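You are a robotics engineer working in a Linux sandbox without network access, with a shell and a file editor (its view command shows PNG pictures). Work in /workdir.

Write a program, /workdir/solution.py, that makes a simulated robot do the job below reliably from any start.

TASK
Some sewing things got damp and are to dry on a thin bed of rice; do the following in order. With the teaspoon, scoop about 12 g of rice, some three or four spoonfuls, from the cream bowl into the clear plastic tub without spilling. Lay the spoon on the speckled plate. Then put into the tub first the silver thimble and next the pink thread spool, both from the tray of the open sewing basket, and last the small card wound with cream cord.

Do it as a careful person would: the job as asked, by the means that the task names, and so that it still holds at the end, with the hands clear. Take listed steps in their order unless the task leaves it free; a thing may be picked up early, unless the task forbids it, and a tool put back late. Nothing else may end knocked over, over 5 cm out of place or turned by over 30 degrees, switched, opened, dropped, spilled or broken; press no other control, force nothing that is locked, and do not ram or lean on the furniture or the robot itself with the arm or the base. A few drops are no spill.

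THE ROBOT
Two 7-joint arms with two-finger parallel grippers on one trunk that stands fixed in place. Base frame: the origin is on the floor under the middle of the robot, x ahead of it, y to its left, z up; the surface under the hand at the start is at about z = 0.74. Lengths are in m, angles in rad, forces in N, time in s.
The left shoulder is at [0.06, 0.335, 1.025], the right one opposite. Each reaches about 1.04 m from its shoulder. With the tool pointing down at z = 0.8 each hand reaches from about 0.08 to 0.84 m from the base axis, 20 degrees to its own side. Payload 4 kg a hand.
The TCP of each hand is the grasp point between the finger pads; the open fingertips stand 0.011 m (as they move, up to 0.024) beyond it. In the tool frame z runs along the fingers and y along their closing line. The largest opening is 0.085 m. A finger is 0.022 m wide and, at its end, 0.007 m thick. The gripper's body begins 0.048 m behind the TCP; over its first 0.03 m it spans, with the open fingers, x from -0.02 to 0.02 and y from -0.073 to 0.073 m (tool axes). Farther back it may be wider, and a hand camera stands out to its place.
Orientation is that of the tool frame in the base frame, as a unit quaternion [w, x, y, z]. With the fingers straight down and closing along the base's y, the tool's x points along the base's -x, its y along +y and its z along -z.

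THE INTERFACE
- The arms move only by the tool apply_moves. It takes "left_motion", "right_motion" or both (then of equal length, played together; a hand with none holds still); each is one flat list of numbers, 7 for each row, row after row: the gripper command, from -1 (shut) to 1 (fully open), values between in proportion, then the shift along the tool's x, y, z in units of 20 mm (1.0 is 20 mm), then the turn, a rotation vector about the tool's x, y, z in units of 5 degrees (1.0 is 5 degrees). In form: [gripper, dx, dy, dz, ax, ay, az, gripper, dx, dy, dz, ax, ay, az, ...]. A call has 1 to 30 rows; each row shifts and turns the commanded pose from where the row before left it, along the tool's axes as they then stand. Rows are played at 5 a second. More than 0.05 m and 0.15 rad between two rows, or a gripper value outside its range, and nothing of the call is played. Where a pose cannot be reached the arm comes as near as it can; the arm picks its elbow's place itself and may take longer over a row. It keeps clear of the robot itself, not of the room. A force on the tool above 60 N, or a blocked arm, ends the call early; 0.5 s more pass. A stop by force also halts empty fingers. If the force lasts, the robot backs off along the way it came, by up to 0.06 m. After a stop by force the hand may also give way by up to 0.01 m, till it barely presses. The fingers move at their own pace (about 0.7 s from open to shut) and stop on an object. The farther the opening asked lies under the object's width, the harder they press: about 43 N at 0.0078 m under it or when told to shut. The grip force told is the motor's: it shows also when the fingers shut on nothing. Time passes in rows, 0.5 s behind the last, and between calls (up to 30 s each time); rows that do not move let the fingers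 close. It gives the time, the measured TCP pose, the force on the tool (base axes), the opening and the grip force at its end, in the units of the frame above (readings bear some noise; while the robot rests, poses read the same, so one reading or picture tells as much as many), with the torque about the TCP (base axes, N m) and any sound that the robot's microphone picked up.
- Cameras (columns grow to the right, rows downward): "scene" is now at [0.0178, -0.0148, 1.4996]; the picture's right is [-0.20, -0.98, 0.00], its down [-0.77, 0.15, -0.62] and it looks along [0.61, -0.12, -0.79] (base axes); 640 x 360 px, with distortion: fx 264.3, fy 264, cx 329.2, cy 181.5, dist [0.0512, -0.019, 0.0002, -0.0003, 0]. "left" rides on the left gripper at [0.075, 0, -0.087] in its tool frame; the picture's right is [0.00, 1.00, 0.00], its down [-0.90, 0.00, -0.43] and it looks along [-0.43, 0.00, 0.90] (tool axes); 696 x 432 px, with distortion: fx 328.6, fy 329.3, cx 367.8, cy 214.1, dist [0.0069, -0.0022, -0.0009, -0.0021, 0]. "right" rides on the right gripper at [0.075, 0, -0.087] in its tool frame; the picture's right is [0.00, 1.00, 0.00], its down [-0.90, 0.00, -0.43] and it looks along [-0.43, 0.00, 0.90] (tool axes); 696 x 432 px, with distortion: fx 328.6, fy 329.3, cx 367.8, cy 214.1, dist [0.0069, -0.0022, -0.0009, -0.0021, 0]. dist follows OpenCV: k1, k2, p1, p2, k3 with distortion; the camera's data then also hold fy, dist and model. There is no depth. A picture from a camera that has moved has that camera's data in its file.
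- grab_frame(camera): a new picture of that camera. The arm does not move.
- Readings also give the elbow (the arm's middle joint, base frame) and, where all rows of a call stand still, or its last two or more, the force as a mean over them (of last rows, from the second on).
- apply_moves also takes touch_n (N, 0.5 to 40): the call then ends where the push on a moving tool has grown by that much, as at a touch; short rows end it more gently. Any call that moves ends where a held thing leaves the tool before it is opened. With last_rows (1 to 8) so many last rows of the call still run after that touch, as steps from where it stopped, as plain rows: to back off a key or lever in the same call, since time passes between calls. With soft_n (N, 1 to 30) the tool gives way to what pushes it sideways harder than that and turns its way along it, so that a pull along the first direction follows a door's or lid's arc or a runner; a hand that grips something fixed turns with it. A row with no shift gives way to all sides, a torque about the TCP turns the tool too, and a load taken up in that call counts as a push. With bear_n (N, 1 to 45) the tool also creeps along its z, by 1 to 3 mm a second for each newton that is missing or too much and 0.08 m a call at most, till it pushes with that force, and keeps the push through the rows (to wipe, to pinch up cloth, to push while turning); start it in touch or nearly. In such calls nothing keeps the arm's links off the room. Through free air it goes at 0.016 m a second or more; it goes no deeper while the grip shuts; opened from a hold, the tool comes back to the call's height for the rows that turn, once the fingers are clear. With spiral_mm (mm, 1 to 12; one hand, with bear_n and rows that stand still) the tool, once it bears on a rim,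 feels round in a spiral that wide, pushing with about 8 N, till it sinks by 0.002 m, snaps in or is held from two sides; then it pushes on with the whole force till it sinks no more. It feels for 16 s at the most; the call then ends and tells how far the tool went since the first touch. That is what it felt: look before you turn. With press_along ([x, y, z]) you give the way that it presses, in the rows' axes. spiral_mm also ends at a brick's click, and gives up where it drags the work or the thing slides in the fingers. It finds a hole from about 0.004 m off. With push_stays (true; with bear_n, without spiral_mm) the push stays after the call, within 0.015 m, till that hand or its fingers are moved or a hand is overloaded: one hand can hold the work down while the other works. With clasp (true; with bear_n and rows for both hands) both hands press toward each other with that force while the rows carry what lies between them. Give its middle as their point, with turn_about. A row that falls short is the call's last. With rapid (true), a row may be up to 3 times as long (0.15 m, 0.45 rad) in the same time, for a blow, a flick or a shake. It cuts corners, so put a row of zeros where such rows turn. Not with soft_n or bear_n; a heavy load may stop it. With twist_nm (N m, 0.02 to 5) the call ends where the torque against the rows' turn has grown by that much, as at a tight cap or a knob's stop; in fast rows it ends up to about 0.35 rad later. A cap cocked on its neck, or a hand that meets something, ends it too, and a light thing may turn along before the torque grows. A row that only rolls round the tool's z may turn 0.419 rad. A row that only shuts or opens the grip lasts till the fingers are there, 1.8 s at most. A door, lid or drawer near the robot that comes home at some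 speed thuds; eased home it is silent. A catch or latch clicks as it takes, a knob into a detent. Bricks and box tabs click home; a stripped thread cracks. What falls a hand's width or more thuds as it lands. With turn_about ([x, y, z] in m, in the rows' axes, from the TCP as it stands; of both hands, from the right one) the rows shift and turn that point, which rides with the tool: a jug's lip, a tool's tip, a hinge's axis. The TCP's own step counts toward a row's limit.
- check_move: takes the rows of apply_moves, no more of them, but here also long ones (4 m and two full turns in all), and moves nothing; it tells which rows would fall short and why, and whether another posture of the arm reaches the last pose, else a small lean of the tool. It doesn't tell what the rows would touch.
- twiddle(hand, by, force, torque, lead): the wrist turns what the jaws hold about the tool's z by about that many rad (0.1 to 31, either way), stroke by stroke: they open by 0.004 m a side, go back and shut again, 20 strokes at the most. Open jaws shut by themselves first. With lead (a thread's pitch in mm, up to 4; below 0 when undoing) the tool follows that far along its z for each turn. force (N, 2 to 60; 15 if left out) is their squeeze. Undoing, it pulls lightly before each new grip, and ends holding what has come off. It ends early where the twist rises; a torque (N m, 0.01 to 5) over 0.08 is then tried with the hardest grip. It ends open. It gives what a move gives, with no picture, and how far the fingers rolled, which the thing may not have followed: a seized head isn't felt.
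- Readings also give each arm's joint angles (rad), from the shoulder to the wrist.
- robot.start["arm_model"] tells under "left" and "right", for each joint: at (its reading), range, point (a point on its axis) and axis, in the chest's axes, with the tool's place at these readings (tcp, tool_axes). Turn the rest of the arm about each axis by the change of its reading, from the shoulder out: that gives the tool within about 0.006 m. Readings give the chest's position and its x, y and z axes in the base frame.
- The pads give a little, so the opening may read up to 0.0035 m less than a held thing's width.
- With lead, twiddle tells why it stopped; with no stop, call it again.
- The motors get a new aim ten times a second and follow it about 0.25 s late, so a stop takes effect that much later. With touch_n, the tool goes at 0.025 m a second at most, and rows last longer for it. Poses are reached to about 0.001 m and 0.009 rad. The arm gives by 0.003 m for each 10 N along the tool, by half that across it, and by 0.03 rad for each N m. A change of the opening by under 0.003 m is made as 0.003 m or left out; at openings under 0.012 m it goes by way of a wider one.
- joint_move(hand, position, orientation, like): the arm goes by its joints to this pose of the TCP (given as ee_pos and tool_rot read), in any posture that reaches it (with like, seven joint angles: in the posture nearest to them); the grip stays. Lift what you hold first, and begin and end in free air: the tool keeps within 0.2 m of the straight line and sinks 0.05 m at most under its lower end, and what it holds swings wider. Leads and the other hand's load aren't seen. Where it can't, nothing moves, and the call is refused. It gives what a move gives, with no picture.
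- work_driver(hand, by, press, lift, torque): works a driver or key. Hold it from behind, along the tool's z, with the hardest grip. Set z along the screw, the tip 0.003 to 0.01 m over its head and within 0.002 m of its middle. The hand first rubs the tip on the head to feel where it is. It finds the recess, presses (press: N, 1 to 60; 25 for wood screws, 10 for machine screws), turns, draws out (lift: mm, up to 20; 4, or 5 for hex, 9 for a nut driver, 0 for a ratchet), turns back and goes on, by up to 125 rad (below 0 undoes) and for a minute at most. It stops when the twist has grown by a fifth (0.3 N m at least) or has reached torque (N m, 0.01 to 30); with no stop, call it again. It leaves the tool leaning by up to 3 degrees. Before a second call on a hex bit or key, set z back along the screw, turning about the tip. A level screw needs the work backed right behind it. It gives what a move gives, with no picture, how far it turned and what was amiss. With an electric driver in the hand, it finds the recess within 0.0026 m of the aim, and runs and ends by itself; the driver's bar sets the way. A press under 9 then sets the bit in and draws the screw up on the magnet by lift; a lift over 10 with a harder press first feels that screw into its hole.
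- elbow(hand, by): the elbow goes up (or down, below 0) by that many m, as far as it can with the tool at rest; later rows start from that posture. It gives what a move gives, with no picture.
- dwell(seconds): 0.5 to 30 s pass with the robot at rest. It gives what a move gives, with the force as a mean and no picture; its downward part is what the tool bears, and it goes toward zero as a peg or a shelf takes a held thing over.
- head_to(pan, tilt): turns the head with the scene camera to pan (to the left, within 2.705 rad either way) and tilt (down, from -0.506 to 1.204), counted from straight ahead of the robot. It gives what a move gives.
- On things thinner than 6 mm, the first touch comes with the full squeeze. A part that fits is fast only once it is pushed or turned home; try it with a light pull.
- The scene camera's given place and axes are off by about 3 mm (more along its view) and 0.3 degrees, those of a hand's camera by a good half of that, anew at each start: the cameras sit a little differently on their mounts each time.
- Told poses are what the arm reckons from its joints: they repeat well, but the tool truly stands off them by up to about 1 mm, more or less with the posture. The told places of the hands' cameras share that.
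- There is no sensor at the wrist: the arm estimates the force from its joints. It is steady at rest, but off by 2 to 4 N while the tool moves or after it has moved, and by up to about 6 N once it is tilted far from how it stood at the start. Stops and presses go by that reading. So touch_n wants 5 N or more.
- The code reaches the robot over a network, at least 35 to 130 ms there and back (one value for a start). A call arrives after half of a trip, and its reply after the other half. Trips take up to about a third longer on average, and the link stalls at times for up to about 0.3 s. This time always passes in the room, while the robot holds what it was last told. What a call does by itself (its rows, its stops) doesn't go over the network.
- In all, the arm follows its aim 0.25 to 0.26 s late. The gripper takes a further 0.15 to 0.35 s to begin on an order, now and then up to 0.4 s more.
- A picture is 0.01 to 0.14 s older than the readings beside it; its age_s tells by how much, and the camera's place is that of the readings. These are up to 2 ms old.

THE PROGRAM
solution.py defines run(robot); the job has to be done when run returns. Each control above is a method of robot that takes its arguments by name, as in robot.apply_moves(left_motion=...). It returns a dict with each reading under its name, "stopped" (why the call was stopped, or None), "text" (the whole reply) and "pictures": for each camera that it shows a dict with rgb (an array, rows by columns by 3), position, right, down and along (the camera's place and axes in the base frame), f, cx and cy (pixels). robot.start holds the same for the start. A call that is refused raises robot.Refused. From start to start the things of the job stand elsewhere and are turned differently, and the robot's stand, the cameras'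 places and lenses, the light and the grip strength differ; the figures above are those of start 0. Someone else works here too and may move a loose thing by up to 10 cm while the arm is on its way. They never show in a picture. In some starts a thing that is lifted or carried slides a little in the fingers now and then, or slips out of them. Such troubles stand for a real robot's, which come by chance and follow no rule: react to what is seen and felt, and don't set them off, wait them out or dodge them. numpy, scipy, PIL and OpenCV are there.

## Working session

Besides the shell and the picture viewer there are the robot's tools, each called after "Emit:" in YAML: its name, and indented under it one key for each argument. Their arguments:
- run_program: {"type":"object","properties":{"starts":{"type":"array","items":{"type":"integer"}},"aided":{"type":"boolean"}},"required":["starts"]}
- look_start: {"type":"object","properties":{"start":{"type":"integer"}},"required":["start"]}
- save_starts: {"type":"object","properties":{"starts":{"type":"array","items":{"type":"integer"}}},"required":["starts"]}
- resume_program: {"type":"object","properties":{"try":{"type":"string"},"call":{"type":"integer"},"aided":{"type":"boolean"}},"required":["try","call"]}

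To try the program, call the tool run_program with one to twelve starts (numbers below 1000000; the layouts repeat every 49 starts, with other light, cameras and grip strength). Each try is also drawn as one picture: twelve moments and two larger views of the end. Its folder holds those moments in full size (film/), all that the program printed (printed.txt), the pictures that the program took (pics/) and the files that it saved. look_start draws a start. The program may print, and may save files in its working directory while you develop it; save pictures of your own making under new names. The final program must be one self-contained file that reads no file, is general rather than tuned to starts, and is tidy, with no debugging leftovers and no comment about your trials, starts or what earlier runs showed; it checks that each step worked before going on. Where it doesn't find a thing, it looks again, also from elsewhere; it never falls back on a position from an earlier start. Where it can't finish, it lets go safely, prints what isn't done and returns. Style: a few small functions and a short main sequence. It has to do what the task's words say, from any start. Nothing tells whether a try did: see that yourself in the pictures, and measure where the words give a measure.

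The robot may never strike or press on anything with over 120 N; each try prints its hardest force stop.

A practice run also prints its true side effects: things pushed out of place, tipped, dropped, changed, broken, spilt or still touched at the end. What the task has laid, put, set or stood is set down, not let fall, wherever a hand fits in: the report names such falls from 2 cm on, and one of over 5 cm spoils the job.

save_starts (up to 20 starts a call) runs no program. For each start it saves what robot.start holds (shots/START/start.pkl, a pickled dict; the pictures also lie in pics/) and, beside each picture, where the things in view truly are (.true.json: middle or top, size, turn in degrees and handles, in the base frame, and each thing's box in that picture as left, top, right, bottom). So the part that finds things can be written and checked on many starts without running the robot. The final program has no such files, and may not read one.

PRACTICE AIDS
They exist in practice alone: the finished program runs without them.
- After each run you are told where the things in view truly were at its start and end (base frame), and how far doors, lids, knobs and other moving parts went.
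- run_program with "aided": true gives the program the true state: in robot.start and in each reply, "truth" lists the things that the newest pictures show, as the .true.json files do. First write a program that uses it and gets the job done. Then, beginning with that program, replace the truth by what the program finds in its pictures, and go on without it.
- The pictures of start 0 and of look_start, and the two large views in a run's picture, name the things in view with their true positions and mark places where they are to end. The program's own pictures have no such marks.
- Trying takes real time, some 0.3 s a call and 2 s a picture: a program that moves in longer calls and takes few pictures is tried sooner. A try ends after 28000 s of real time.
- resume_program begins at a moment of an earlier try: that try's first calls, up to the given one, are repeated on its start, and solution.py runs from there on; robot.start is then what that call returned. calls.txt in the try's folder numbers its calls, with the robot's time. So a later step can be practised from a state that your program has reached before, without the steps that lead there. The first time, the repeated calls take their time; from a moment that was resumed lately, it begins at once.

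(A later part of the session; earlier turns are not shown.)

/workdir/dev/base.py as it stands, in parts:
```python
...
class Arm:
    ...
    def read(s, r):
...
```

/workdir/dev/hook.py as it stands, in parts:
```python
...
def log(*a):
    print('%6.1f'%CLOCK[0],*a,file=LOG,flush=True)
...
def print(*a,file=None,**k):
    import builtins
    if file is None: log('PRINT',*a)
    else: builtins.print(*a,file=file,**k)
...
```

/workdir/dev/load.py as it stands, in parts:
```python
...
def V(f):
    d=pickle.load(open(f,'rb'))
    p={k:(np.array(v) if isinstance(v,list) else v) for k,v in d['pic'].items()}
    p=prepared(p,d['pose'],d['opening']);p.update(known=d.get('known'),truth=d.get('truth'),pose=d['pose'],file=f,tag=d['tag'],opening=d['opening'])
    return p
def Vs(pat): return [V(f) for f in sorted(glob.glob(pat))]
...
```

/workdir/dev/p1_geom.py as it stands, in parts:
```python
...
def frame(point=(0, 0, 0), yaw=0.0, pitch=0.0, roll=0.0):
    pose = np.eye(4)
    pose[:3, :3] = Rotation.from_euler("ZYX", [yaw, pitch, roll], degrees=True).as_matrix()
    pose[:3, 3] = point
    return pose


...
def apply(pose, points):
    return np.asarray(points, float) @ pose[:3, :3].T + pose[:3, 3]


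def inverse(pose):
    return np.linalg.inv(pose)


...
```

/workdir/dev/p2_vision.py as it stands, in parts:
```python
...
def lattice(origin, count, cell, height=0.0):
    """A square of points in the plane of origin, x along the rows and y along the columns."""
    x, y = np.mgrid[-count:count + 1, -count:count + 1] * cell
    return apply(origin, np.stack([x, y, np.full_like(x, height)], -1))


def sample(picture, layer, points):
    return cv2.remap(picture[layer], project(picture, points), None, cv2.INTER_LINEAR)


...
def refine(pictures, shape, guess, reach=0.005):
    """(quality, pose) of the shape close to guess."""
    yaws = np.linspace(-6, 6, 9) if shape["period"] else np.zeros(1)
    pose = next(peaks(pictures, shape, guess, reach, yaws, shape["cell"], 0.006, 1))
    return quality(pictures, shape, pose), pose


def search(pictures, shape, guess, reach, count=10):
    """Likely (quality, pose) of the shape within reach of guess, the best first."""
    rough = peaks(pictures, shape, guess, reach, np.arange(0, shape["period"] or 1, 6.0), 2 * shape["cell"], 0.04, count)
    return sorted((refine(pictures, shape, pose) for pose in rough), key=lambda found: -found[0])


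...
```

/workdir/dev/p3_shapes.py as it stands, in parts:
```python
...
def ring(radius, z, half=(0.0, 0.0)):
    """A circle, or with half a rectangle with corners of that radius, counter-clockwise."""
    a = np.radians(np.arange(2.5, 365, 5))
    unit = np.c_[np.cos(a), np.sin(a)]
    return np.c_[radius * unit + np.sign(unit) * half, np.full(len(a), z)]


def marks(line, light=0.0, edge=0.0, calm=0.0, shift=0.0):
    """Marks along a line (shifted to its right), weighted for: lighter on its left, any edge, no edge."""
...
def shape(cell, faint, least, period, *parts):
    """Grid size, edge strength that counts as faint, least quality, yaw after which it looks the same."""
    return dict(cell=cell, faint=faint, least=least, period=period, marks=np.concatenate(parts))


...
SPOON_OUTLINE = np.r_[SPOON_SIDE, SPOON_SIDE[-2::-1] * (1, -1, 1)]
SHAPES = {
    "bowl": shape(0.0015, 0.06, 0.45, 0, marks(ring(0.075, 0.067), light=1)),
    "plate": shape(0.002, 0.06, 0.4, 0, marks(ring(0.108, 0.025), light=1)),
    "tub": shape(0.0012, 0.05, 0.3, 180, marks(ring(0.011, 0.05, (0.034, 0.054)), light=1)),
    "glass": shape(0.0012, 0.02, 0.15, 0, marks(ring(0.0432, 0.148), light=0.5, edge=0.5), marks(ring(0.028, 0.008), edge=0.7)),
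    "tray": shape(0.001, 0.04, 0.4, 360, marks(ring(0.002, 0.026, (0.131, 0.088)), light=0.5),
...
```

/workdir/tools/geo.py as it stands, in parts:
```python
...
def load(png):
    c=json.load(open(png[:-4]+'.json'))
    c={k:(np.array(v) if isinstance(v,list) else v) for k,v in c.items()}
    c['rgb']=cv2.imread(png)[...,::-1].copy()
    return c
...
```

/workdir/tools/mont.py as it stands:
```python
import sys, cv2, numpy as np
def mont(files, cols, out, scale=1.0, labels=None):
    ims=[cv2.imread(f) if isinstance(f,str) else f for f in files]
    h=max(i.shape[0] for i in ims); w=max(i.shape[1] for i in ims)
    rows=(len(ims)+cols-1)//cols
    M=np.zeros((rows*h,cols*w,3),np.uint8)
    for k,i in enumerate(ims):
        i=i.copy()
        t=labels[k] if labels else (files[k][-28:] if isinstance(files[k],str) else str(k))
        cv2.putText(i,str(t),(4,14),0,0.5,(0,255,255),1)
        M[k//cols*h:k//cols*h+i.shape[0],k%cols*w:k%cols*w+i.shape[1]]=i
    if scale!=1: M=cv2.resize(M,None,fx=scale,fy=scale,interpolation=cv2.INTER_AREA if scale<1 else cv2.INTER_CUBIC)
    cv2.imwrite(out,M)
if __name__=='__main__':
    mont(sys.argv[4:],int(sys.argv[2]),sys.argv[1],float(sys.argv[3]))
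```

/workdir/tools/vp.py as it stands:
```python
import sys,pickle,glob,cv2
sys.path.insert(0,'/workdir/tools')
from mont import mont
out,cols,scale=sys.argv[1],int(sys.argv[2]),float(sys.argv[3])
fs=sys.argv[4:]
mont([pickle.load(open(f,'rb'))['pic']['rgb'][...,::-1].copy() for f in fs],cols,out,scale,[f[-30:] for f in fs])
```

```bash
cd /workdir && cat > tools/ev.sh <<'E'
# events of a run, without the plain moves
grep -vE "^ *[0-9.]+    [lr] .*\] $" $1/log.txt | sed -E 's/ elb .* q \[[^]]*\]//; s/: the force on the tool.*//' | cut -c1-${2:-150}
E
for s in 18 20; do echo == $s; sh tools/ev.sh runs/012_start$s; done; echo == 17; sh tools/ev.sh runs/012_start17
```

```text
== 18
   0.0 >> survey
  20.9 CHECKFAIL (360 -51 1089) 90
  20.9 TROUBLE survey the right hand has no room
  20.9 EXC File "solution.py", line 535, in survey
    table = tour(right, shift)
  File "solution.py", line 524, in tour
    arm.go(overhead((*np.add(station, shift), 1.2), yaw) @ frame((0, side, 0)))
    ~~~~~~^^^^^^^^^^^^^^^^^^^^^^^^^^^^^^^^^^^^^^^^^^^^^^^^^^^^^^^^^^^^^^^^^^^^^
  File "solution.py", line 500, in go
    self.begin([[goal]])
    ~~~~~~~~~~^^^^^^^^^^
  File "solution.py", line 497, in begin
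    raise NoRoom(f"the {self.side} hand has no room")
<run_path>.NoRoom: the right hand has no room

== 20
   0.0 >> survey
  43.7 FIND bowl True 0.92 (-3 1) cpu 0
  43.7 FIND tub True 0.51 (-3 1) -0 cpu 1
  43.7 FIND plate True 0.92 (-3 2) cpu 0
  43.7 FIND spoon True 0.63 (164 -536) -103 cpu 5
  43.7 FIND card True 0.55 (-3 -0) 2 cpu 2
  43.7 FIND glass True 0.23 (-3 1) cpu 1
  43.7 FIND tray True 0.64 (-1 -1) 0 cpu 5
  43.7 FIND thimble True 0.23 (0 0) cpu 0
  43.7 FIND spool True 0.97 (-1 -0) cpu 0
  43.7 >> pick spoon
  67.3 TROUBLE pick the right hand has no room
  67.3 >> pick spoon
  72.8 CONFIRM spoon False -0.02 (164 -536) -103
  72.8 >> look_for spoon
  75.0 FIND spoon True 0.56 (279 -584) -106 cpu 2
  79.6 CONFIRM spoon False 0.01 (279 -584) -106
  79.6 >> look_for spoon
  81.7 FIND spoon False  (279 -584) -106 cpu 2
  85.2 FIND spoon False  (279 -584) -106 cpu 2
  89.7 FIND spoon False  (279 -584) -106 cpu 3
  94.7 FIND spoon True 0.46 (553 -540) -76 cpu 4
  94.7 TROUBLE pick the right hand has no room
  94.7 EXC ry: r=f(*a,**k)
           ~^^^^^^^^
  File "solution.py", line 586, in pick
    above, near, goal = approach(arm, name, options, ignored=name, **how)
                        ~~~~~~~~^^^^^^^^^^^^^^^^^^^^^^^^^^^^^^^^^^^^^^^^^
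  File "solution.py", line 564, in approach
    option = arm.begin([[before @ pose for pose in option] for option in options], **how)
  File "solution.py", line 497, in begin
    raise NoRoom(f"the {self.side} hand has no room")
<run_path>.NoRoom: the right hand has no room

== 17
   0.0 >> survey
  42.1 FIND bowl True 0.98 (3 -2) cpu 0
  42.1 FIND tub True 0.44 (2 -1) -0 cpu 1
  42.1 FIND plate True 0.97 (2 -1) cpu 0
  42.1 FIND spoon True 0.60 (2 -1) 0 cpu 5
  42.1 FIND card True 0.54 (4 -1) 1 cpu 2
  42.1 FIND glass True 0.37 (1 -0) cpu 1
  42.1 FIND tray True 0.67 (2 -1) 0 cpu 5
  42.1 FIND thimble True 0.23 (2 0) cpu 0
  42.1 FIND spool True 0.97 (2 -1) cpu 0
  42.1 >> pick spoon
  70.0 CONFIRM spoon True 0.60 (-1 -3) 0
  75.5 >> scoop 60
  79.8 INHAND 19 spoon off (3 1 0) tilt 1 vs 0
  79.8 CONFIRM bowl True 0.97 (2 -2)
  92.3 >> pour
  96.2 INHAND 20 spoon off (3 -0 0) tilt 2 vs 0
  96.2 CONFIRM tub True 0.93 (1 -3) -0
 103.9 >> rice_in_tub
 106.2 INHAND 21 spoon off (3 0 0) tilt 23 vs 25
 106.2 >> scoop 105
 108.7 INHAND 22 spoon off (4 -0 -0) tilt 2 vs 0
 108.7 CONFIRM bowl True 0.92 (2 -2)
 121.2 >> pour
 133.3 INHAND 23 spoon off (1 1 -0) tilt 2 vs 0
 133.3 CONFIRM tub True 0.93 (-2 -3) -0
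 141.4 >> rice_in_tub
 143.7 INHAND 24 spoon off (1 1 -1) tilt 27 vs 25
 143.7 >> scoop 35
 148.8 INHAND 25 spoon off (3 1 -0) tilt 2 vs 0
 148.8 CONFIRM bowl True 0.98 (2 -3)
 162.4 >> pour
 167.6 INHAND 26 spoon off (3 0 -1) tilt 3 vs 0
 167.6 CONFIRM tub True 0.91 (1 -2) -0
 175.3 >> rice_in_tub
 177.7 INHAND 27 spoon off (4 0 -0) tilt 22 vs 25
 177.7 >> lay_spoon
 181.9 INHAND 28 spoon off (3 -1 -0) tilt 2 vs 0
 181.9 CONFIRM plate True 0.82 (2 -1)
 181.9 >> set_down
 186.2    r (548 -588 775) yaw 90 gap 0.008 ['stopped in row 8 (right hand)
 189.9 MOVED teaspoon (549 -555 865) -> (549 -555 754) yaw 89.0 tilt 3
 189.9 >> put_in_tub thimble
 194.7 >> pick thimble
 200.3 CONFIRM thimble True 0.41 (2 2)
 211.9 >> set_down
 215.3    l (479 62 773) yaw 90 gap 0.0168 ['stopped in row 8 (left hand)
 219.0 MOVED thimble (775 375 820) -> (479 68 750) yaw 105.0 tilt 0
 224.9 >> pick thimble
 230.3 CONFIRM thimble True 0.41 (3 -1)
 241.0 INHAND 33 thimble off (-0 1 -0) tilt 0 vs 0
 241.0 CONFIRM tub True 0.89 (-0 -5) -0
 241.0 >> set_down
 248.0 MOVED thimble (802 -146 848) -> (800 -145 756) yaw 13.0 tilt 12
 248.0 >> put_in_tub spool
 251.1 >> pick spool
 255.3 CONFIRM spool True 0.96 (2 -0)
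 265.9 >> set_down
 269.3    l (471 72 772) yaw 0 gap 0.0288 ['stopped in row 8 (left hand)
 272.6 MOVED thread spool (835 350 825) -> (478 70 755) yaw 90.0 tilt 0
 276.2 >> pick spool
 281.4 CONFIRM spool True 0.98 (0 -3)
 290.5 INHAND 38 spool off (0 1 0) tilt 0 vs 0
 290.5 CONFIRM tub True 0.95 (-0 -5) -0
 290.5 >> set_down
 297.5 MOVED thread spool (841 -154 854) -> (844 -151 761) yaw 90.0 tilt 2
 297.5 >> put_in_tub card
 297.5 >> pick card
 307.2 CONFIRM card True 0.73 (-0 1) 2
 321.9 INHAND 41 card off (1 1 -0) tilt 0 vs 0
 321.9 CONFIRM tub True 0.46 (-0 -3) -2
 321.9 >> set_down
 328.9 MOVED notions tub (820 -180 765) -> (819 -185 765) yaw 91.0 tilt 0
 328.9 MOVED thimble (800 -145 756) -> (799 -149 756) yaw 15.0 tilt 11
 328.9 MOVED thread spool (844 -150 761) -> (843 -155 761) yaw 89.0 tilt 2
 328.9 MOVED card of piping cord (821 -199 853) -> (819 -204 764) yaw -2.0 tilt 7
 331.8 END
```

```bash
cd /workdir && sh tools/ev.sh runs/012_start1 | sed -n 11,200p | cut -c1-110; head -4 runs/012_start18/log.txt | cut -c1-200; ls runs/012_start17/*.pkl | sed 's/.*\///' | tr '\n' ' '; python tools/vp.py view/s.png 4 0.6 runs/012_start17/v{18,19,20,21,24,27,28,29,30,31,32,33,34,41,42}*.pkl
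```

```text
 100.2 FIND bowl True 0.98 (1 1) cpu 0
 100.2 FIND tub True 0.55 (-2 1) 0 cpu 1
 100.2 FIND plate True 0.96 (0 3) cpu 0
 100.2 FIND spoon True 0.56 (1 2) -1 cpu 4
 100.2 FIND card True 0.46 (2 -0) 0 cpu 1
 100.2 FIND glass True 0.30 (1 1) cpu 1
 100.2 FIND tray True 0.46 (2 -5) 0 cpu 4
 100.2 FIND thimble False   cpu 0
 100.2 FIND spool True 0.90 (3 2) cpu 0
 155.8 FIND bowl True 0.97 (-1 1) cpu 0
 155.8 FIND tub True 0.53 (-3 1) -0 cpu 1
 155.8 FIND plate True 0.96 (0 3) cpu 0
 155.8 FIND spoon True 0.55 (-0 1) -1 cpu 4
 155.8 FIND card True 0.47 (1 1) 0 cpu 1
 155.8 FIND glass True 0.30 (1 2) cpu 1
 155.8 FIND tray True 0.48 (2 -5) 0 cpu 4
 155.8 FIND thimble True 0.15 (3 2) cpu 0
 155.8 FIND spool True 0.91 (3 2) cpu 0
 155.8 >> pick spoon
 180.7 CONFIRM spoon True 0.46 (1 2) -1
 186.1 >> scoop 60
 191.0 INHAND 55 spoon off (-2 0 -2) tilt 4 vs 0
 191.0 CONFIRM bowl True 0.98 (1 2)
 203.3 >> pour
 213.5 INHAND 56 spoon off (-10 1 -5) tilt 12 vs 0
 213.5 CONFIRM tub True 0.86 (-0 2) -0
 221.1 >> rice_in_tub
 223.5 INHAND 57 spoon off (-11 1 -5) tilt 30 vs 25
 223.5 >> scoop 105
 229.0 INHAND 58 spoon off (-14 1 -5) tilt 14 vs 0
 229.0 CONFIRM bowl True 0.97 (1 1)
 241.3 >> pour
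 254.3 INHAND 59 spoon off (-14 1 -4) tilt 10 vs 0
 254.3 CONFIRM tub True 0.72 (-0 1) 1
 262.0 >> rice_in_tub
 264.2 INHAND 60 spoon off (-15 1 -4) tilt 29 vs 25
 264.2 >> scoop 35
 268.5 INHAND 61 spoon off (-18 1 -4) tilt 12 vs 0
 268.5 CONFIRM bowl True 0.98 (1 1)
 281.0 >> pour
 289.0 INHAND 62 spoon off (-19 1 -3) tilt 9 vs 0
 289.0 CONFIRM tub True 0.85 (-0 2) -0
 296.6 >> rice_in_tub
 298.8 INHAND 63 spoon off (-26 0 -2) tilt 30 vs 25
 298.8 >> lay_spoon
 302.5 INHAND 64 spoon off (-26 1 -3) tilt 13 vs 0
 302.5 CONFIRM plate True 0.82 (0 3)
 302.5 >> set_down
 306.4    r (550 -448 782) yaw -60 gap 0.0065 ['stopped in row 7 (right hand)
 309.6 MOVED teaspoon (552 -452 861) -> (552 -451 759) yaw -60.0 tilt 9
 309.6 >> put_in_tub thimble
 312.7 >> pick thimble
 318.8 CONFIRM thimble True 0.14 (-1 -5)
 329.9 >> set_down
 333.0    l (556 42 772) yaw -120 gap 0.0168 ['stopped in row 8 (left hand)
 336.3 MOVED thimble (725 425 820) -> (563 54 750) yaw 61.0 tilt 0
 341.2 >> pick thimble
 346.1 CONFIRM thimble True 0.41 (1 1)
 355.3 INHAND 69 thimble off (1 -0 0) tilt 1 vs 0
 355.3 CONFIRM tub True 0.75 (1 2) -0
 355.3 >> set_down
 362.3 MOVED notions tub (770 -130 765) -> (769 -126 765) yaw 89.0 tilt 0
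 362.3 MOVED thimble (752 -93 850) -> (747 -85 757) yaw 125.0 tilt 16
 362.3 >> put_in_tub spool
 365.4 >> pick spool
 369.5 CONFIRM spool True 0.94 (2 -2)
 379.7 >> set_down
 383.1    l (557 50 777) yaw -0 gap 0.0288 ['stopped in row 8 (left hand)
 386.4 MOVED thread spool (785 400 825) -> (559 50 755) yaw 90.0 tilt 0
 390.1 >> pick spool
 394.7 CONFIRM spool True 0.98 (1 0)
 402.4 INHAND 74 spool off (-2 -1 -0) tilt 0 vs 0
 402.4 CONFIRM tub False 0.00 (2 -2) 1
 402.4 >> look_for tub
 404.7 INHAND 75 spool off (-1 -1 -0) tilt 5 vs 5
 404.7 FIND tub True 0.75 (1 1) -1 cpu 0
 406.9 INHAND 76 spool off (-1 -1 0) tilt 1 vs 1
 406.9 CONFIRM tub True 0.94 (1 2) -1
 406.9 >> set_down
 413.8 MOVED notions tub (769 -126 765) -> (769 -123 765) yaw 90.0 tilt 0
 413.8 MOVED thimble (747 -85 757) -> (746 -82 756) yaw 124.0 tilt 14
 413.8 MOVED thread spool (790 -96 854) -> (792 -90 761) yaw 102.0 tilt 6
 413.8 >> put_in_tub card
 413.8 >> pick card
 418.8 CONFIRM card True 0.70 (2 1) 2
 428.3 INHAND 79 card off (-2 -0 -0) tilt 1 vs 0
 428.3 CONFIRM tub True 0.49 (-0 0) -0
 428.3 >> set_down
 435.2 MOVED notions tub (769 -123 765) -> (769 -126 765) yaw 90.0 tilt 0
 435.2 MOVED card of piping cord (767 -142 852) -> (770 -143 764) yaw 177.0 tilt 6
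 438.0 END
   0.0    l (429 165 1108) yaw 180 gap 0.0851 elb (167 339 1432) q [-0.0, 0.3, -0.6, 1.4, 0.1, 1.5, 2.6] 
   0.0    r (560 -377 1019) yaw 180 gap 0.0851 elb (279 -242 1373) q [0.4, 0.6, 0.9, 1.3, -0.5, 1.4, -2.7] 
   0.0 >> survey
   6.3    l (388 350 1089) yaw -0 gap 0.0851 elb (-42 275 1429) q [-0.5, -0.3, -0.3, 2.0, -0.2, 1.0, 0.3] 
v00_tour_.pkl v01_tour_.pkl v02_tour_.pkl v03_tour_.pkl v04_tour_.pkl v05_tour_.pkl v06_tour_.pkl v07_tour_.pkl v08_tour_.pkl v09_tour_.pkl v10_tour_.pkl v11_tour_.pkl v12_tour_.pkl v13_tour_.pkl v14_tour_.pkl v15_tour_.pkl v16_tour_.pkl v17_tour_.pkl v18_approach_spoon.pkl v19_approach_bowl.pkl v20_approach_tub.pkl v21_rice_in_tub_.pkl v22_approach_bowl.pkl v23_approach_tub.pkl v24_rice_in_tub_.pkl v25_approach_bowl.pkl v26_approach_tub.pkl v27_rice_in_tub_.pkl v28_approach_plate.pkl v29_lay_spoon_.pkl v30_approach_thimble.pkl v31_bring_over_thimble.pkl v32_approach_thimble.pkl v33_approach_tub.pkl v34_put_in_tub_thimble.pkl v35_approach_spool.pkl v36_bring_over_spool.pkl v37_approach_spool.pkl v38_approach_tub.pkl v39_put_in_tub_spool.pkl v40_approach_card.pkl v41_approach_tub.pkl v42_put_in_tub_card.pkl 
```

View /workdir/view/s.png

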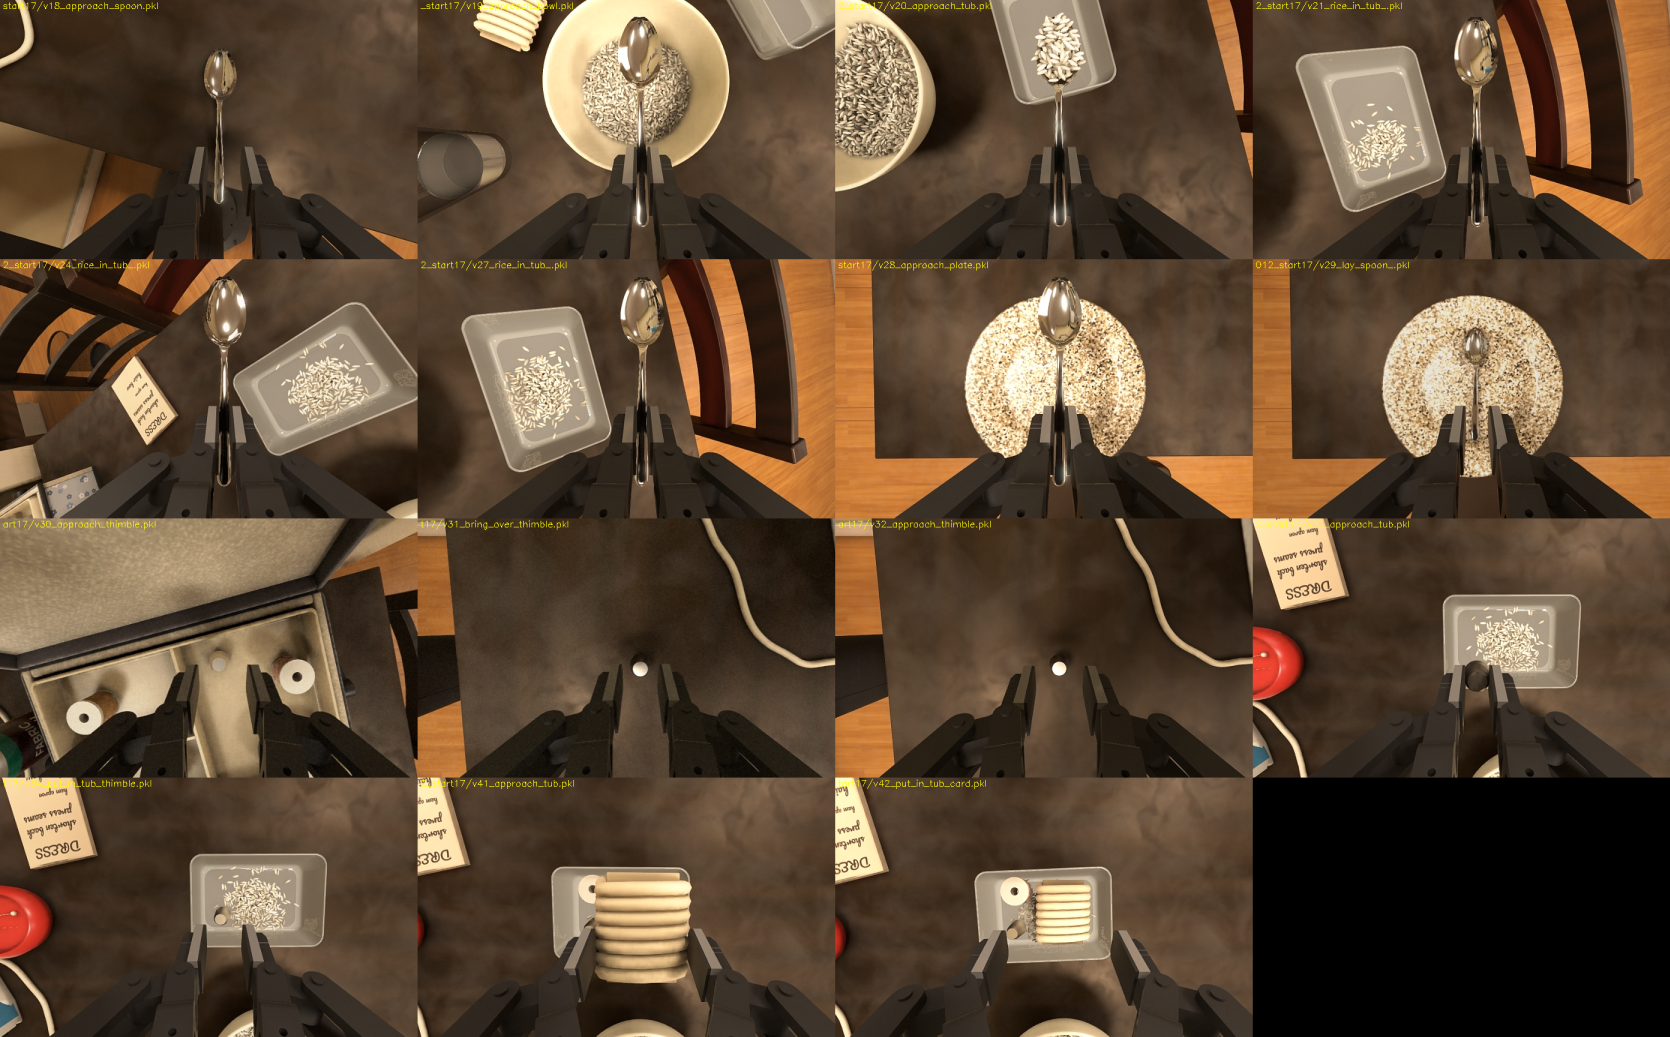

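```bash
cd /workdir && python tools/vp.py view/s.png 4 0.6 runs/012_start1/v{55,56,57,58,59,60,61,62,63,66,68,70,74,77,79,80}*.pkl;  python tools/vp.py view/a.png 4 0.6 runs/012_start20/v{08,10,12,14,16,18}*.pkl runs/012_start1/v0[46]*.pkl
```

```text
(no output)
```

View /workdir/view/s.png

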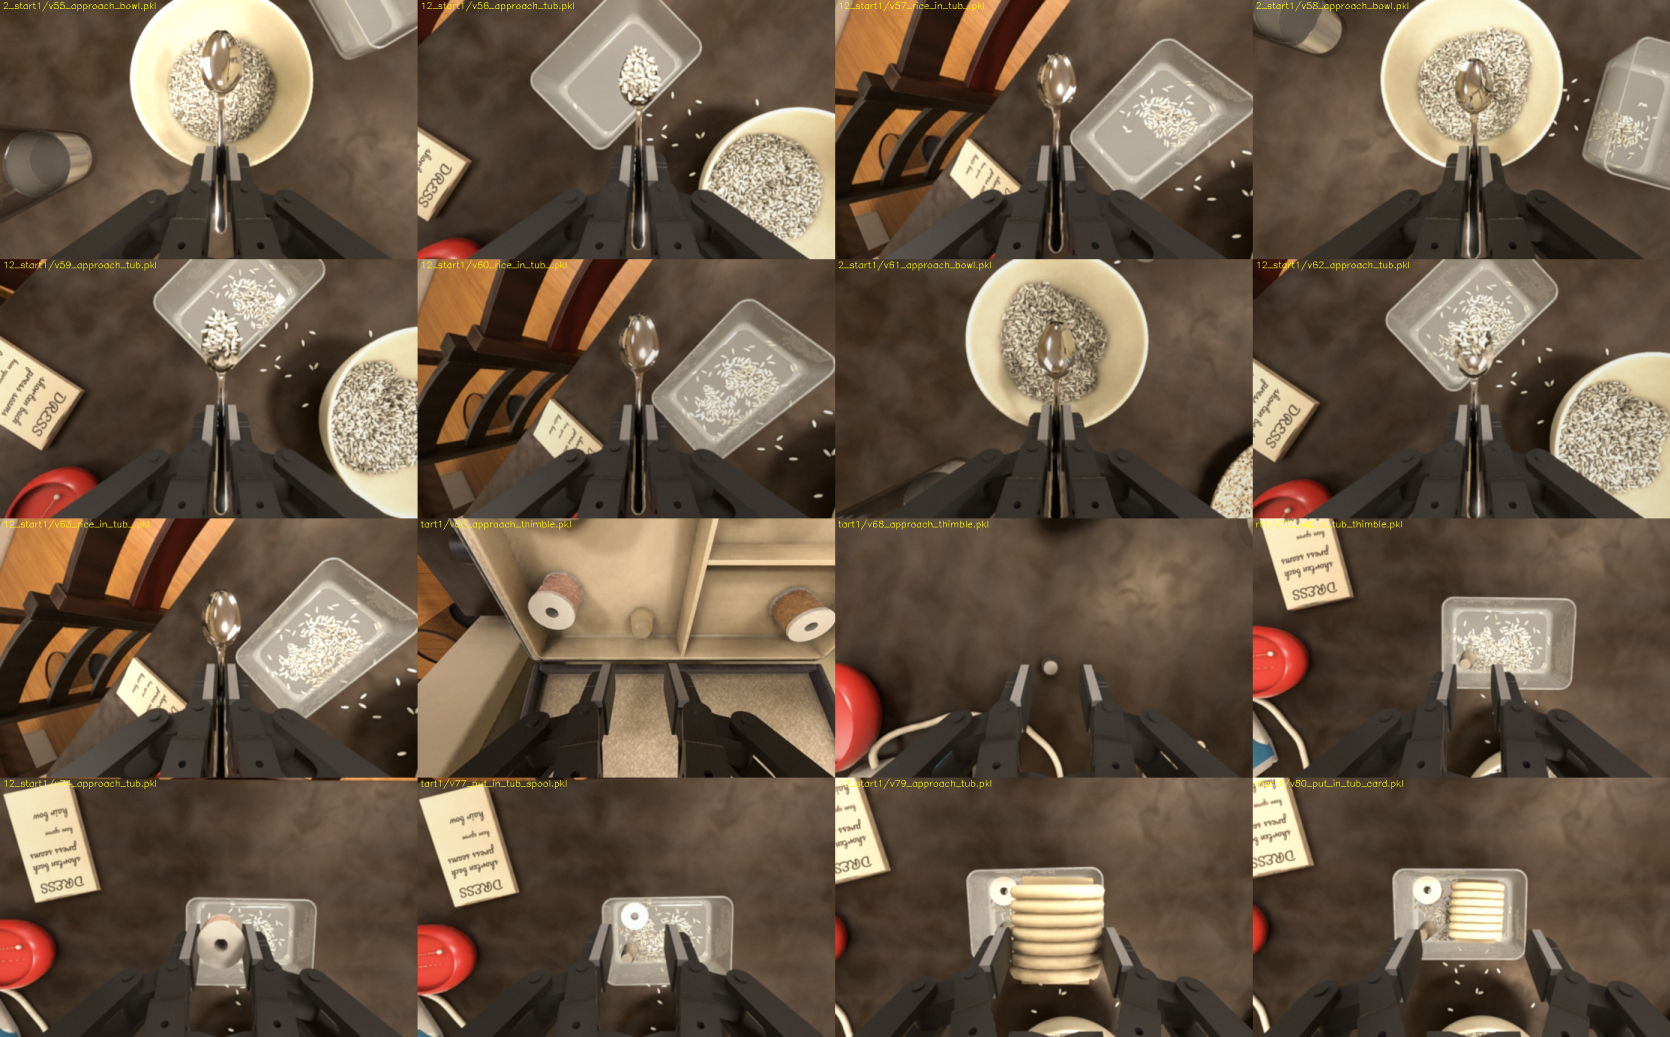

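View /workdir/view/a.png

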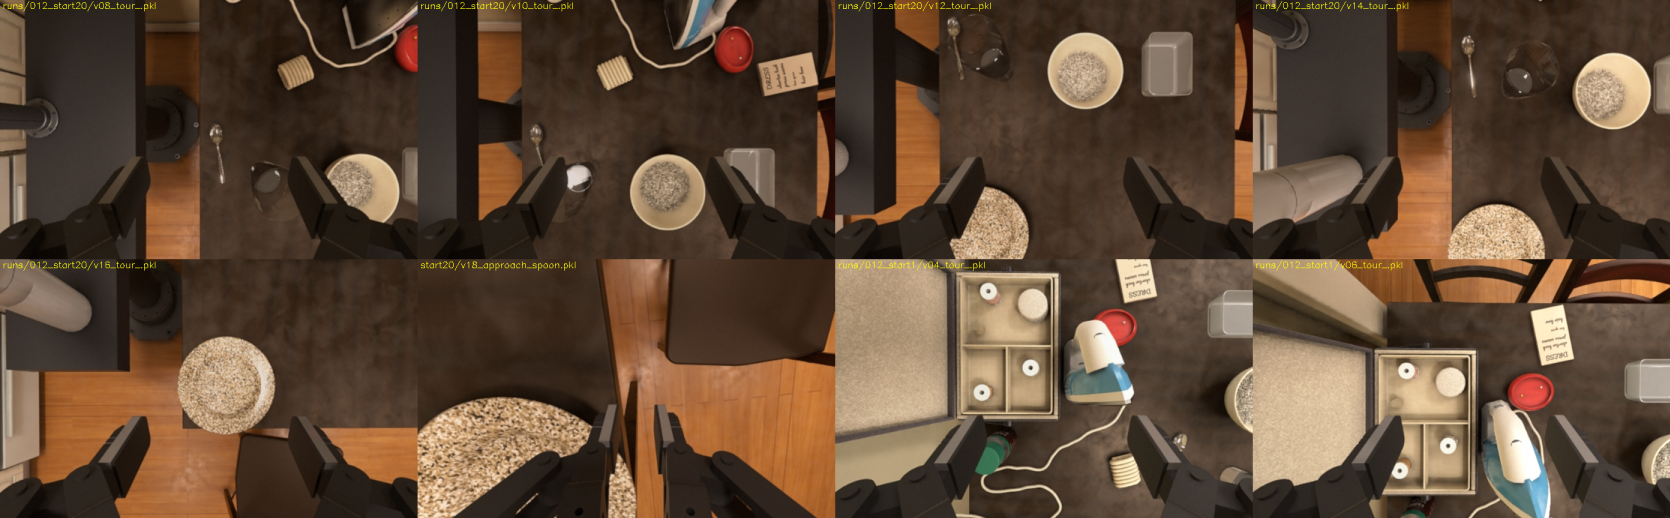

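```bash
cd /workdir && cat > dev/t9.py <<'E'
exec(open('dev/load.py').read())
ims=[];lab=[]
def crop(p,c,z=.01,half=.03,n=120):
    im=sample(p,'rgb',lattice(frame(c),n//2,half*2/n,z))[::-1,::-1,::-1]
    return (im*min(3,170/np.percentile(im,80))).clip(0,255).astype(np.uint8)
for run in sorted(glob.glob('runs/010_*'))+['runs/012_start1','runs/012_start17']:
    fs=[f'{run}/v03*',f'{run}/v11*',f'{run}/v12*',f'{run}/v13*'] if '010' in run else [f'{run}/v04*',f'{run}/v06*',f'{run}/v*approach_thimble*',f'{run}/v*bring_over_thimble*']
    for f in fs:
        p=V(sorted(glob.glob(f))[0]);t=p['known'].get('thimble') or V(sorted(glob.glob(f'{run}/v13*'))[0])['known']['thimble']
        c=np.array(t['centre'])-(0,0,.0105)
        q,pose=refine([p],SHAPES['thimble'],frame(c),.008)
        d=p['position']-c
        ims.append(crop(p,c));lab.append('%.2f %d %d %dmm'%(q,np.linalg.norm(d)*100,np.degrees(np.arccos(d[2]/np.linalg.norm(d))),np.linalg.norm(pose[:2,3]-c[:2])*1000))
mont(ims,12,'view/a.png',1.1,lab)
E
python dev/t9.py
```

```text
(no output)
```

View /workdir/view/a.png

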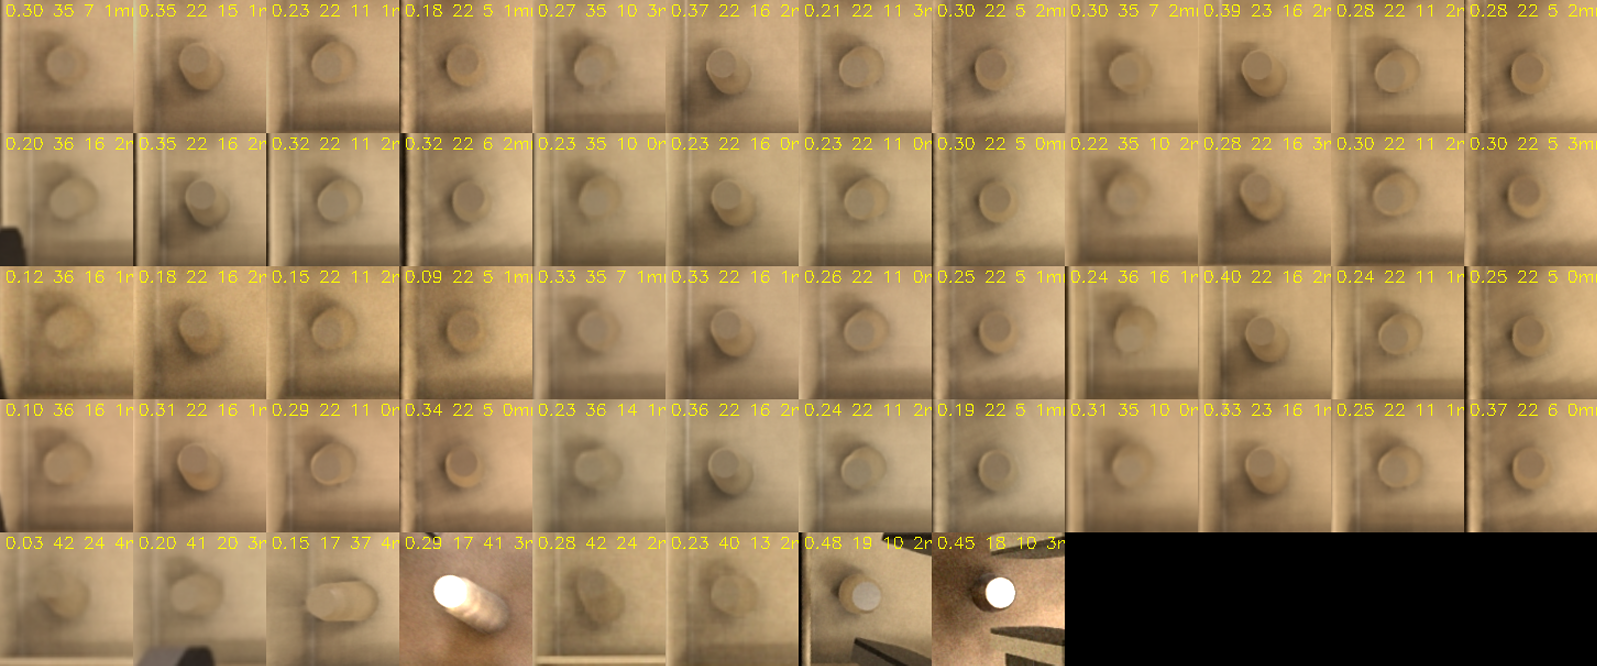

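```bash
cd /workdir && cat > dev/t10.py <<'E'
exec(open('dev/load.py').read())
D={}
def add(kind,ps,c,g,r): D.setdefault(kind,[]).append((ps,np.array(c),g,r))
def crop(p): return p
for run in sorted(glob.glob('runs/010_*')):
    ps=Vs(f'{run}/v1[123]*');c=np.array(ps[-1]['known']['thimble']['centre']);c[2]=.81
    add('close3',ps,c,c+(-.035,-.056,0),.125)
    add('close1',ps[2:],c,c+(-.02,-.03,0),.09)
for run in sorted(glob.glob('runs/011_*'))+['runs/012_start1','runs/012_start17','runs/012_start20']:
    ps=Vs(f'{run}/v0[2-5]*') if '011' in run else Vs(f'{run}/v0[4-7]*')
    c=np.array(V(glob.glob(f'{run}/v15*')[0])['known']['thimble']['centre']);c[2]=.81
    add('survey',ps,c,c+(-.035,-.056,0),.125)
for f in glob.glob('runs/012_*/v*thimble.pkl')+glob.glob('runs/009_*/v*thimble_right.pkl')+glob.glob('runs/009_*/v*_laid.pkl'):
    p=V(f);c=np.array(p['known']['thimble']['centre'])
    if abs(c[2]-.75)<.002 and np.linalg.norm(c[:2]-p['pose'][:2,3])<.08: add('table',[p],(*c[:2],.74),np.array((*c[:2],.74)),.09)
def test(label,sh):
    s=label
    for kind,ds in D.items():
        T=[];F=[];E=[]
        for ps,c,g,r in ds:
            f=search(ps,sh,frame(g),r,6)
            d=[np.linalg.norm(q[:2,3]-c[:2]) for _,q in f]
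            T.append(max([q for (q,_),e in zip(f,d) if e<.005],default=0));F.append(max([q for (q,_),e in zip(f,d) if e>.012],default=0))
        T,F=np.array(T),np.array(F)
        s+=' | %s T %.2f %.2f F %.2f %.2f m %+.2f'%(kind,T.min(),np.median(T),np.median(F),F.max(),(T-F).min())
    print(s,flush=True)
def th(cell,faint,top=1,base=.5,calm=.5,dark=0,out=0):
    parts=[marks(ring(0.0062, 0.021), edge=top), marks(ring(0.0094, 0.0), edge=base), marks(ring(0.0025, 0.021), calm=calm)]
    if dark: parts.append(marks(ring(0.014,0),light=-dark))
    if out: parts.append(marks(ring(0.021,0),calm=out))
    return shape(cell,faint,0,0,*parts)
for a in eval(sys.argv[1]): test(str(a),th(*a))
E
export OMP_NUM_THREADS=1; time (python dev/t10.py "[(.0005,.01),(.0008,.01),(.0008,.02),(.0008,.01,1,1,0),(.0008,.006,1,1,.5)]" & python dev/t10.py "[(.0008,.01,1,1,.5,1),(.0008,.01,1,1,0,1),(.0008,.01,1,1,0,0,.2),(.0006,.007,1,1,0,0,.2),(.001,.01,1,1,0,1,.2)]"; wait)
```

```text
(0.0008, 0.01, 1, 1, 0.5, 1) | close3 T 0.39 0.47 F 0.17 0.23 m +0.21 | close1 T 0.44 0.49 F 0.30 0.37 m +0.14 | survey T 0.09 0.27 F 0.21 0.24 m -0.07 | table T 0.20 0.47 F 0.21 0.30 m -0.02
(0.0005, 0.01) | close3 T 0.24 0.36 F 0.04 0.13 m +0.18 | close1 T 0.09 0.29 F 0.07 0.13 m +0.02 | survey T 0.13 0.23 F 0.12 0.16 m +0.01 | table T 0.27 0.44 F 0.07 0.15 m +0.12
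(0.0008, 0.01, 1, 1, 0, 1) | close3 T 0.41 0.47 F 0.20 0.26 m +0.20 | close1 T 0.46 0.50 F 0.33 0.40 m +0.12 | survey T 0.00 0.28 F 0.24 0.28 m -0.21 | table T 0.17 0.48 F 0.22 0.33 m -0.06
(0.0008, 0.01) | close3 T 0.23 0.32 F 0.03 0.07 m +0.18 | close1 T 0.12 0.25 F 0.12 0.25 m -0.03 | survey T 0.09 0.21 F 0.13 0.20 m -0.11 | table T 0.30 0.46 F 0.15 0.22 m +0.08
(0.0008, 0.02) | close3 T 0.21 0.28 F 0.00 0.05 m +0.22 | close1 T 0.06 0.21 F 0.07 0.12 m +0.01 | survey T 0.09 0.15 F 0.09 0.13 m -0.04 | table T 0.29 0.42 F 0.08 0.20 m +0.09
(0.0008, 0.01, 1, 1, 0, 0, 0.2) | close3 T 0.11 0.20 F -0.07 -0.01 m +0.16 | close1 T -0.05 0.14 F 0.03 0.13 m -0.13 | survey T -0.03 0.10 F 0.04 0.11 m -0.15 | table T 0.24 0.44 F 0.05 0.14 m +0.10
(0.0008, 0.01, 1, 1, 0) | close3 T 0.25 0.35 F 0.13 0.21 m +0.08 | close1 T 0.09 0.29 F 0.21 0.31 m -0.17 | survey T 0.00 0.17 F 0.23 0.30 m -0.30 | table T 0.39 0.53 F 0.21 0.28 m +0.11
(0.0008, 0.006, 1, 1, 0.5) | close3 T 0.23 0.35 F 0.06 0.20 m +0.10 | close1 T 0.03 0.29 F 0.22 0.34 m -0.24 | survey T 0.00 0.19 F 0.20 0.26 m -0.26 | table T 0.33 0.50 F 0.22 0.26 m +0.08
(0.0006, 0.007, 1, 1, 0, 0, 0.2) | close3 T 0.14 0.24 F -0.08 0.02 m +0.20 | close1 T -0.05 0.21 F -0.00 0.11 m -0.05 | survey T -0.02 0.12 F 0.02 0.11 m -0.13 | table T 0.20 0.42 F 0.01 0.12 m +0.08
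(0.001, 0.01, 1, 1, 0, 1, 0.2) | close3 T 0.30 0.38 F 0.11 0.15 m +0.21 | close1 T 0.40 0.46 F 0.27 0.32 m +0.13 | survey T 0.00 0.17 F 0.14 0.19 m -0.10 | table T 0.08 0.48 F 0.16 0.25 m -0.09
real	0m22.579s
user	0m37.315s
sys	0m1.320s
```

```bash
cd /workdir && cat > dev/t11.py <<'E'
exec(open('dev/load.py').read())
def crop(p,S,z=.011):
    im=sample(p,'rgb',lattice(S,320,.00025,z))[::-1,::-1,::-1][:,240:-240]
    return im.clip(0,255).astype(np.uint8).copy()
ims=[]
for f in ['runs/012_start17/v%d*'%k for k in (19,20,21,22,24,28)]+['runs/012_start1/v%d*'%k for k in (55,56,57,58)]:
    f=glob.glob(f)[0];p=V(f);d=pickle.load(open(f,'rb'))
    S=p['pose']@inverse(d['grip'])
    im=crop(p,S)
    for q in apply(S,marks(SPOON_OUTLINE)[::3,:3]):
        r=q-p['position'];n=S[:3,2];k=((apply(S,(0,0,.011))-p['position'])@n)/(r@n);l=apply(inverse(S),p['position']+k*r)
        cv2.circle(im,(int(80-l[1]/.00025),int(320-l[0]/.00025)),1,(0,255,0),-1)
    ims.append(im)
mont(ims,10,'view/a.png',1)
E
python dev/t11.py; grep -h " l (" runs/012_start{1,17}/log.txt | awk '{print $1,$3,$4,$5,$7,$11,$12,$13,$15,$16,$17,$18,$19,$20,$21}' | sort -k7,7n | tail -4;  grep -h " r (" runs/012_start17/log.txt | cut -c1-120 | sed -n '2p;12p;20p;40p'; python - <<'E'
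import pickle,numpy as np
for s in ('left','right'):
    Q=np.array([pickle.load(open(f'/workdir/shots/{k}/start.pkl','rb'))[s+'_joint angles'] for k in range(60)])
    print(Q.min(0),Q.max(0),np.round(Q[:,6],1))
print([j['range'] for j in pickle.load(open('/workdir/shots/0/start.pkl','rb'))['arm_model']['left']['joints']])
E
```

```text
20.0 (600 350 1090) 0 (212 416 1408) [-0.5, 0.4, -0.7, 1.3, 0.3, 1.2, -0.2]
196.1 (599 350 1089) 0 (214 419 1406) [-0.5, 0.4, -0.7, 1.3, 0.3, 1.3, -0.2]
20.4 (599 350 1089) 0 (213 420 1406) [-0.5, 0.4, -0.7, 1.3, 0.3, 1.3, -0.2]
78.6 (600 350 1090) 0 (222 452 1394) [-0.6, 0.5, -1.0, 1.3, 0.5, 1.3, -0.3]
  24.3    r (360 -51 1090) yaw 90 gap 0.0851 elb (104 -349 1443) q [-0.2, 0.1, -0.8, 1.7, -0.3, 1.1, 1.2] 
  64.4    r (440 -530 1089) yaw 90 gap 0.0221 elb (161 -519 1387) q [-1.0, 0.5, -0.6, 1.2, -0.1, 1.7, 2.1] 
  89.4    r (612 -255 842) yaw 59 gap 0.008 elb (329 -484 1309) q [-0.5, 0.8, -0.7, 1.6, 0.2, 0.6, 1.0] 
 172.4    r (782 -200 865) yaw 69 gap 0.008 elb (415 -125 1122) q [0.5, 1.3, 0.1, 0.4, 0.8, 1.5, 0.8] 
[-0.456  0.211 -1.203  1.246  0.08   1.283  2.353] [ 0.22   0.592 -0.339  1.541  0.541  1.597  2.927] [2.7 2.6 2.5 2.6 2.7 2.5 2.5 2.4 2.7 2.5 2.5 2.4 2.5 2.7 2.6 2.5 2.6 2.6
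 2.6 2.5 2.6 2.5 2.6 2.7 2.5 2.6 2.5 2.4 2.5 2.6 2.7 2.5 2.6 2.5 2.6 2.9
 2.6 2.5 2.6 2.8 2.6 2.9 2.4 2.7 2.7 2.6 2.7 2.5 2.5 2.4 2.5 2.6 2.5 2.5
 2.5 2.4 2.4 2.5 2.5 2.5]
[-0.763  0.274 -1.471  1.253 -0.475  1.33  -2.691] [0.449 0.682 0.909 1.602 0.682 1.602 2.562] [ 2.5  2.5  2.5  2.5  2.5  2.4  2.5  2.5  2.5  2.3  2.5  2.4  2.5  2.5
  2.5  2.5  2.5  2.5 -2.7  2.5  2.5  2.4  2.5  2.4  2.5  2.4  2.5  2.5
  2.4  2.5  2.5 -2.7  2.5  2.5  2.6  2.5  2.5  2.5  2.5  2.5  2.4  2.6
  2.5  2.4  2.5  2.6  2.5  2.5  2.5  2.4  2.5  2.6  2.5  2.5  2.4  2.5
  2.5  2.4  2.4  2.5]Traceback (most recent call last):
  File "<stdin>", line 5, in <module>
KeyError: 'joints'
```

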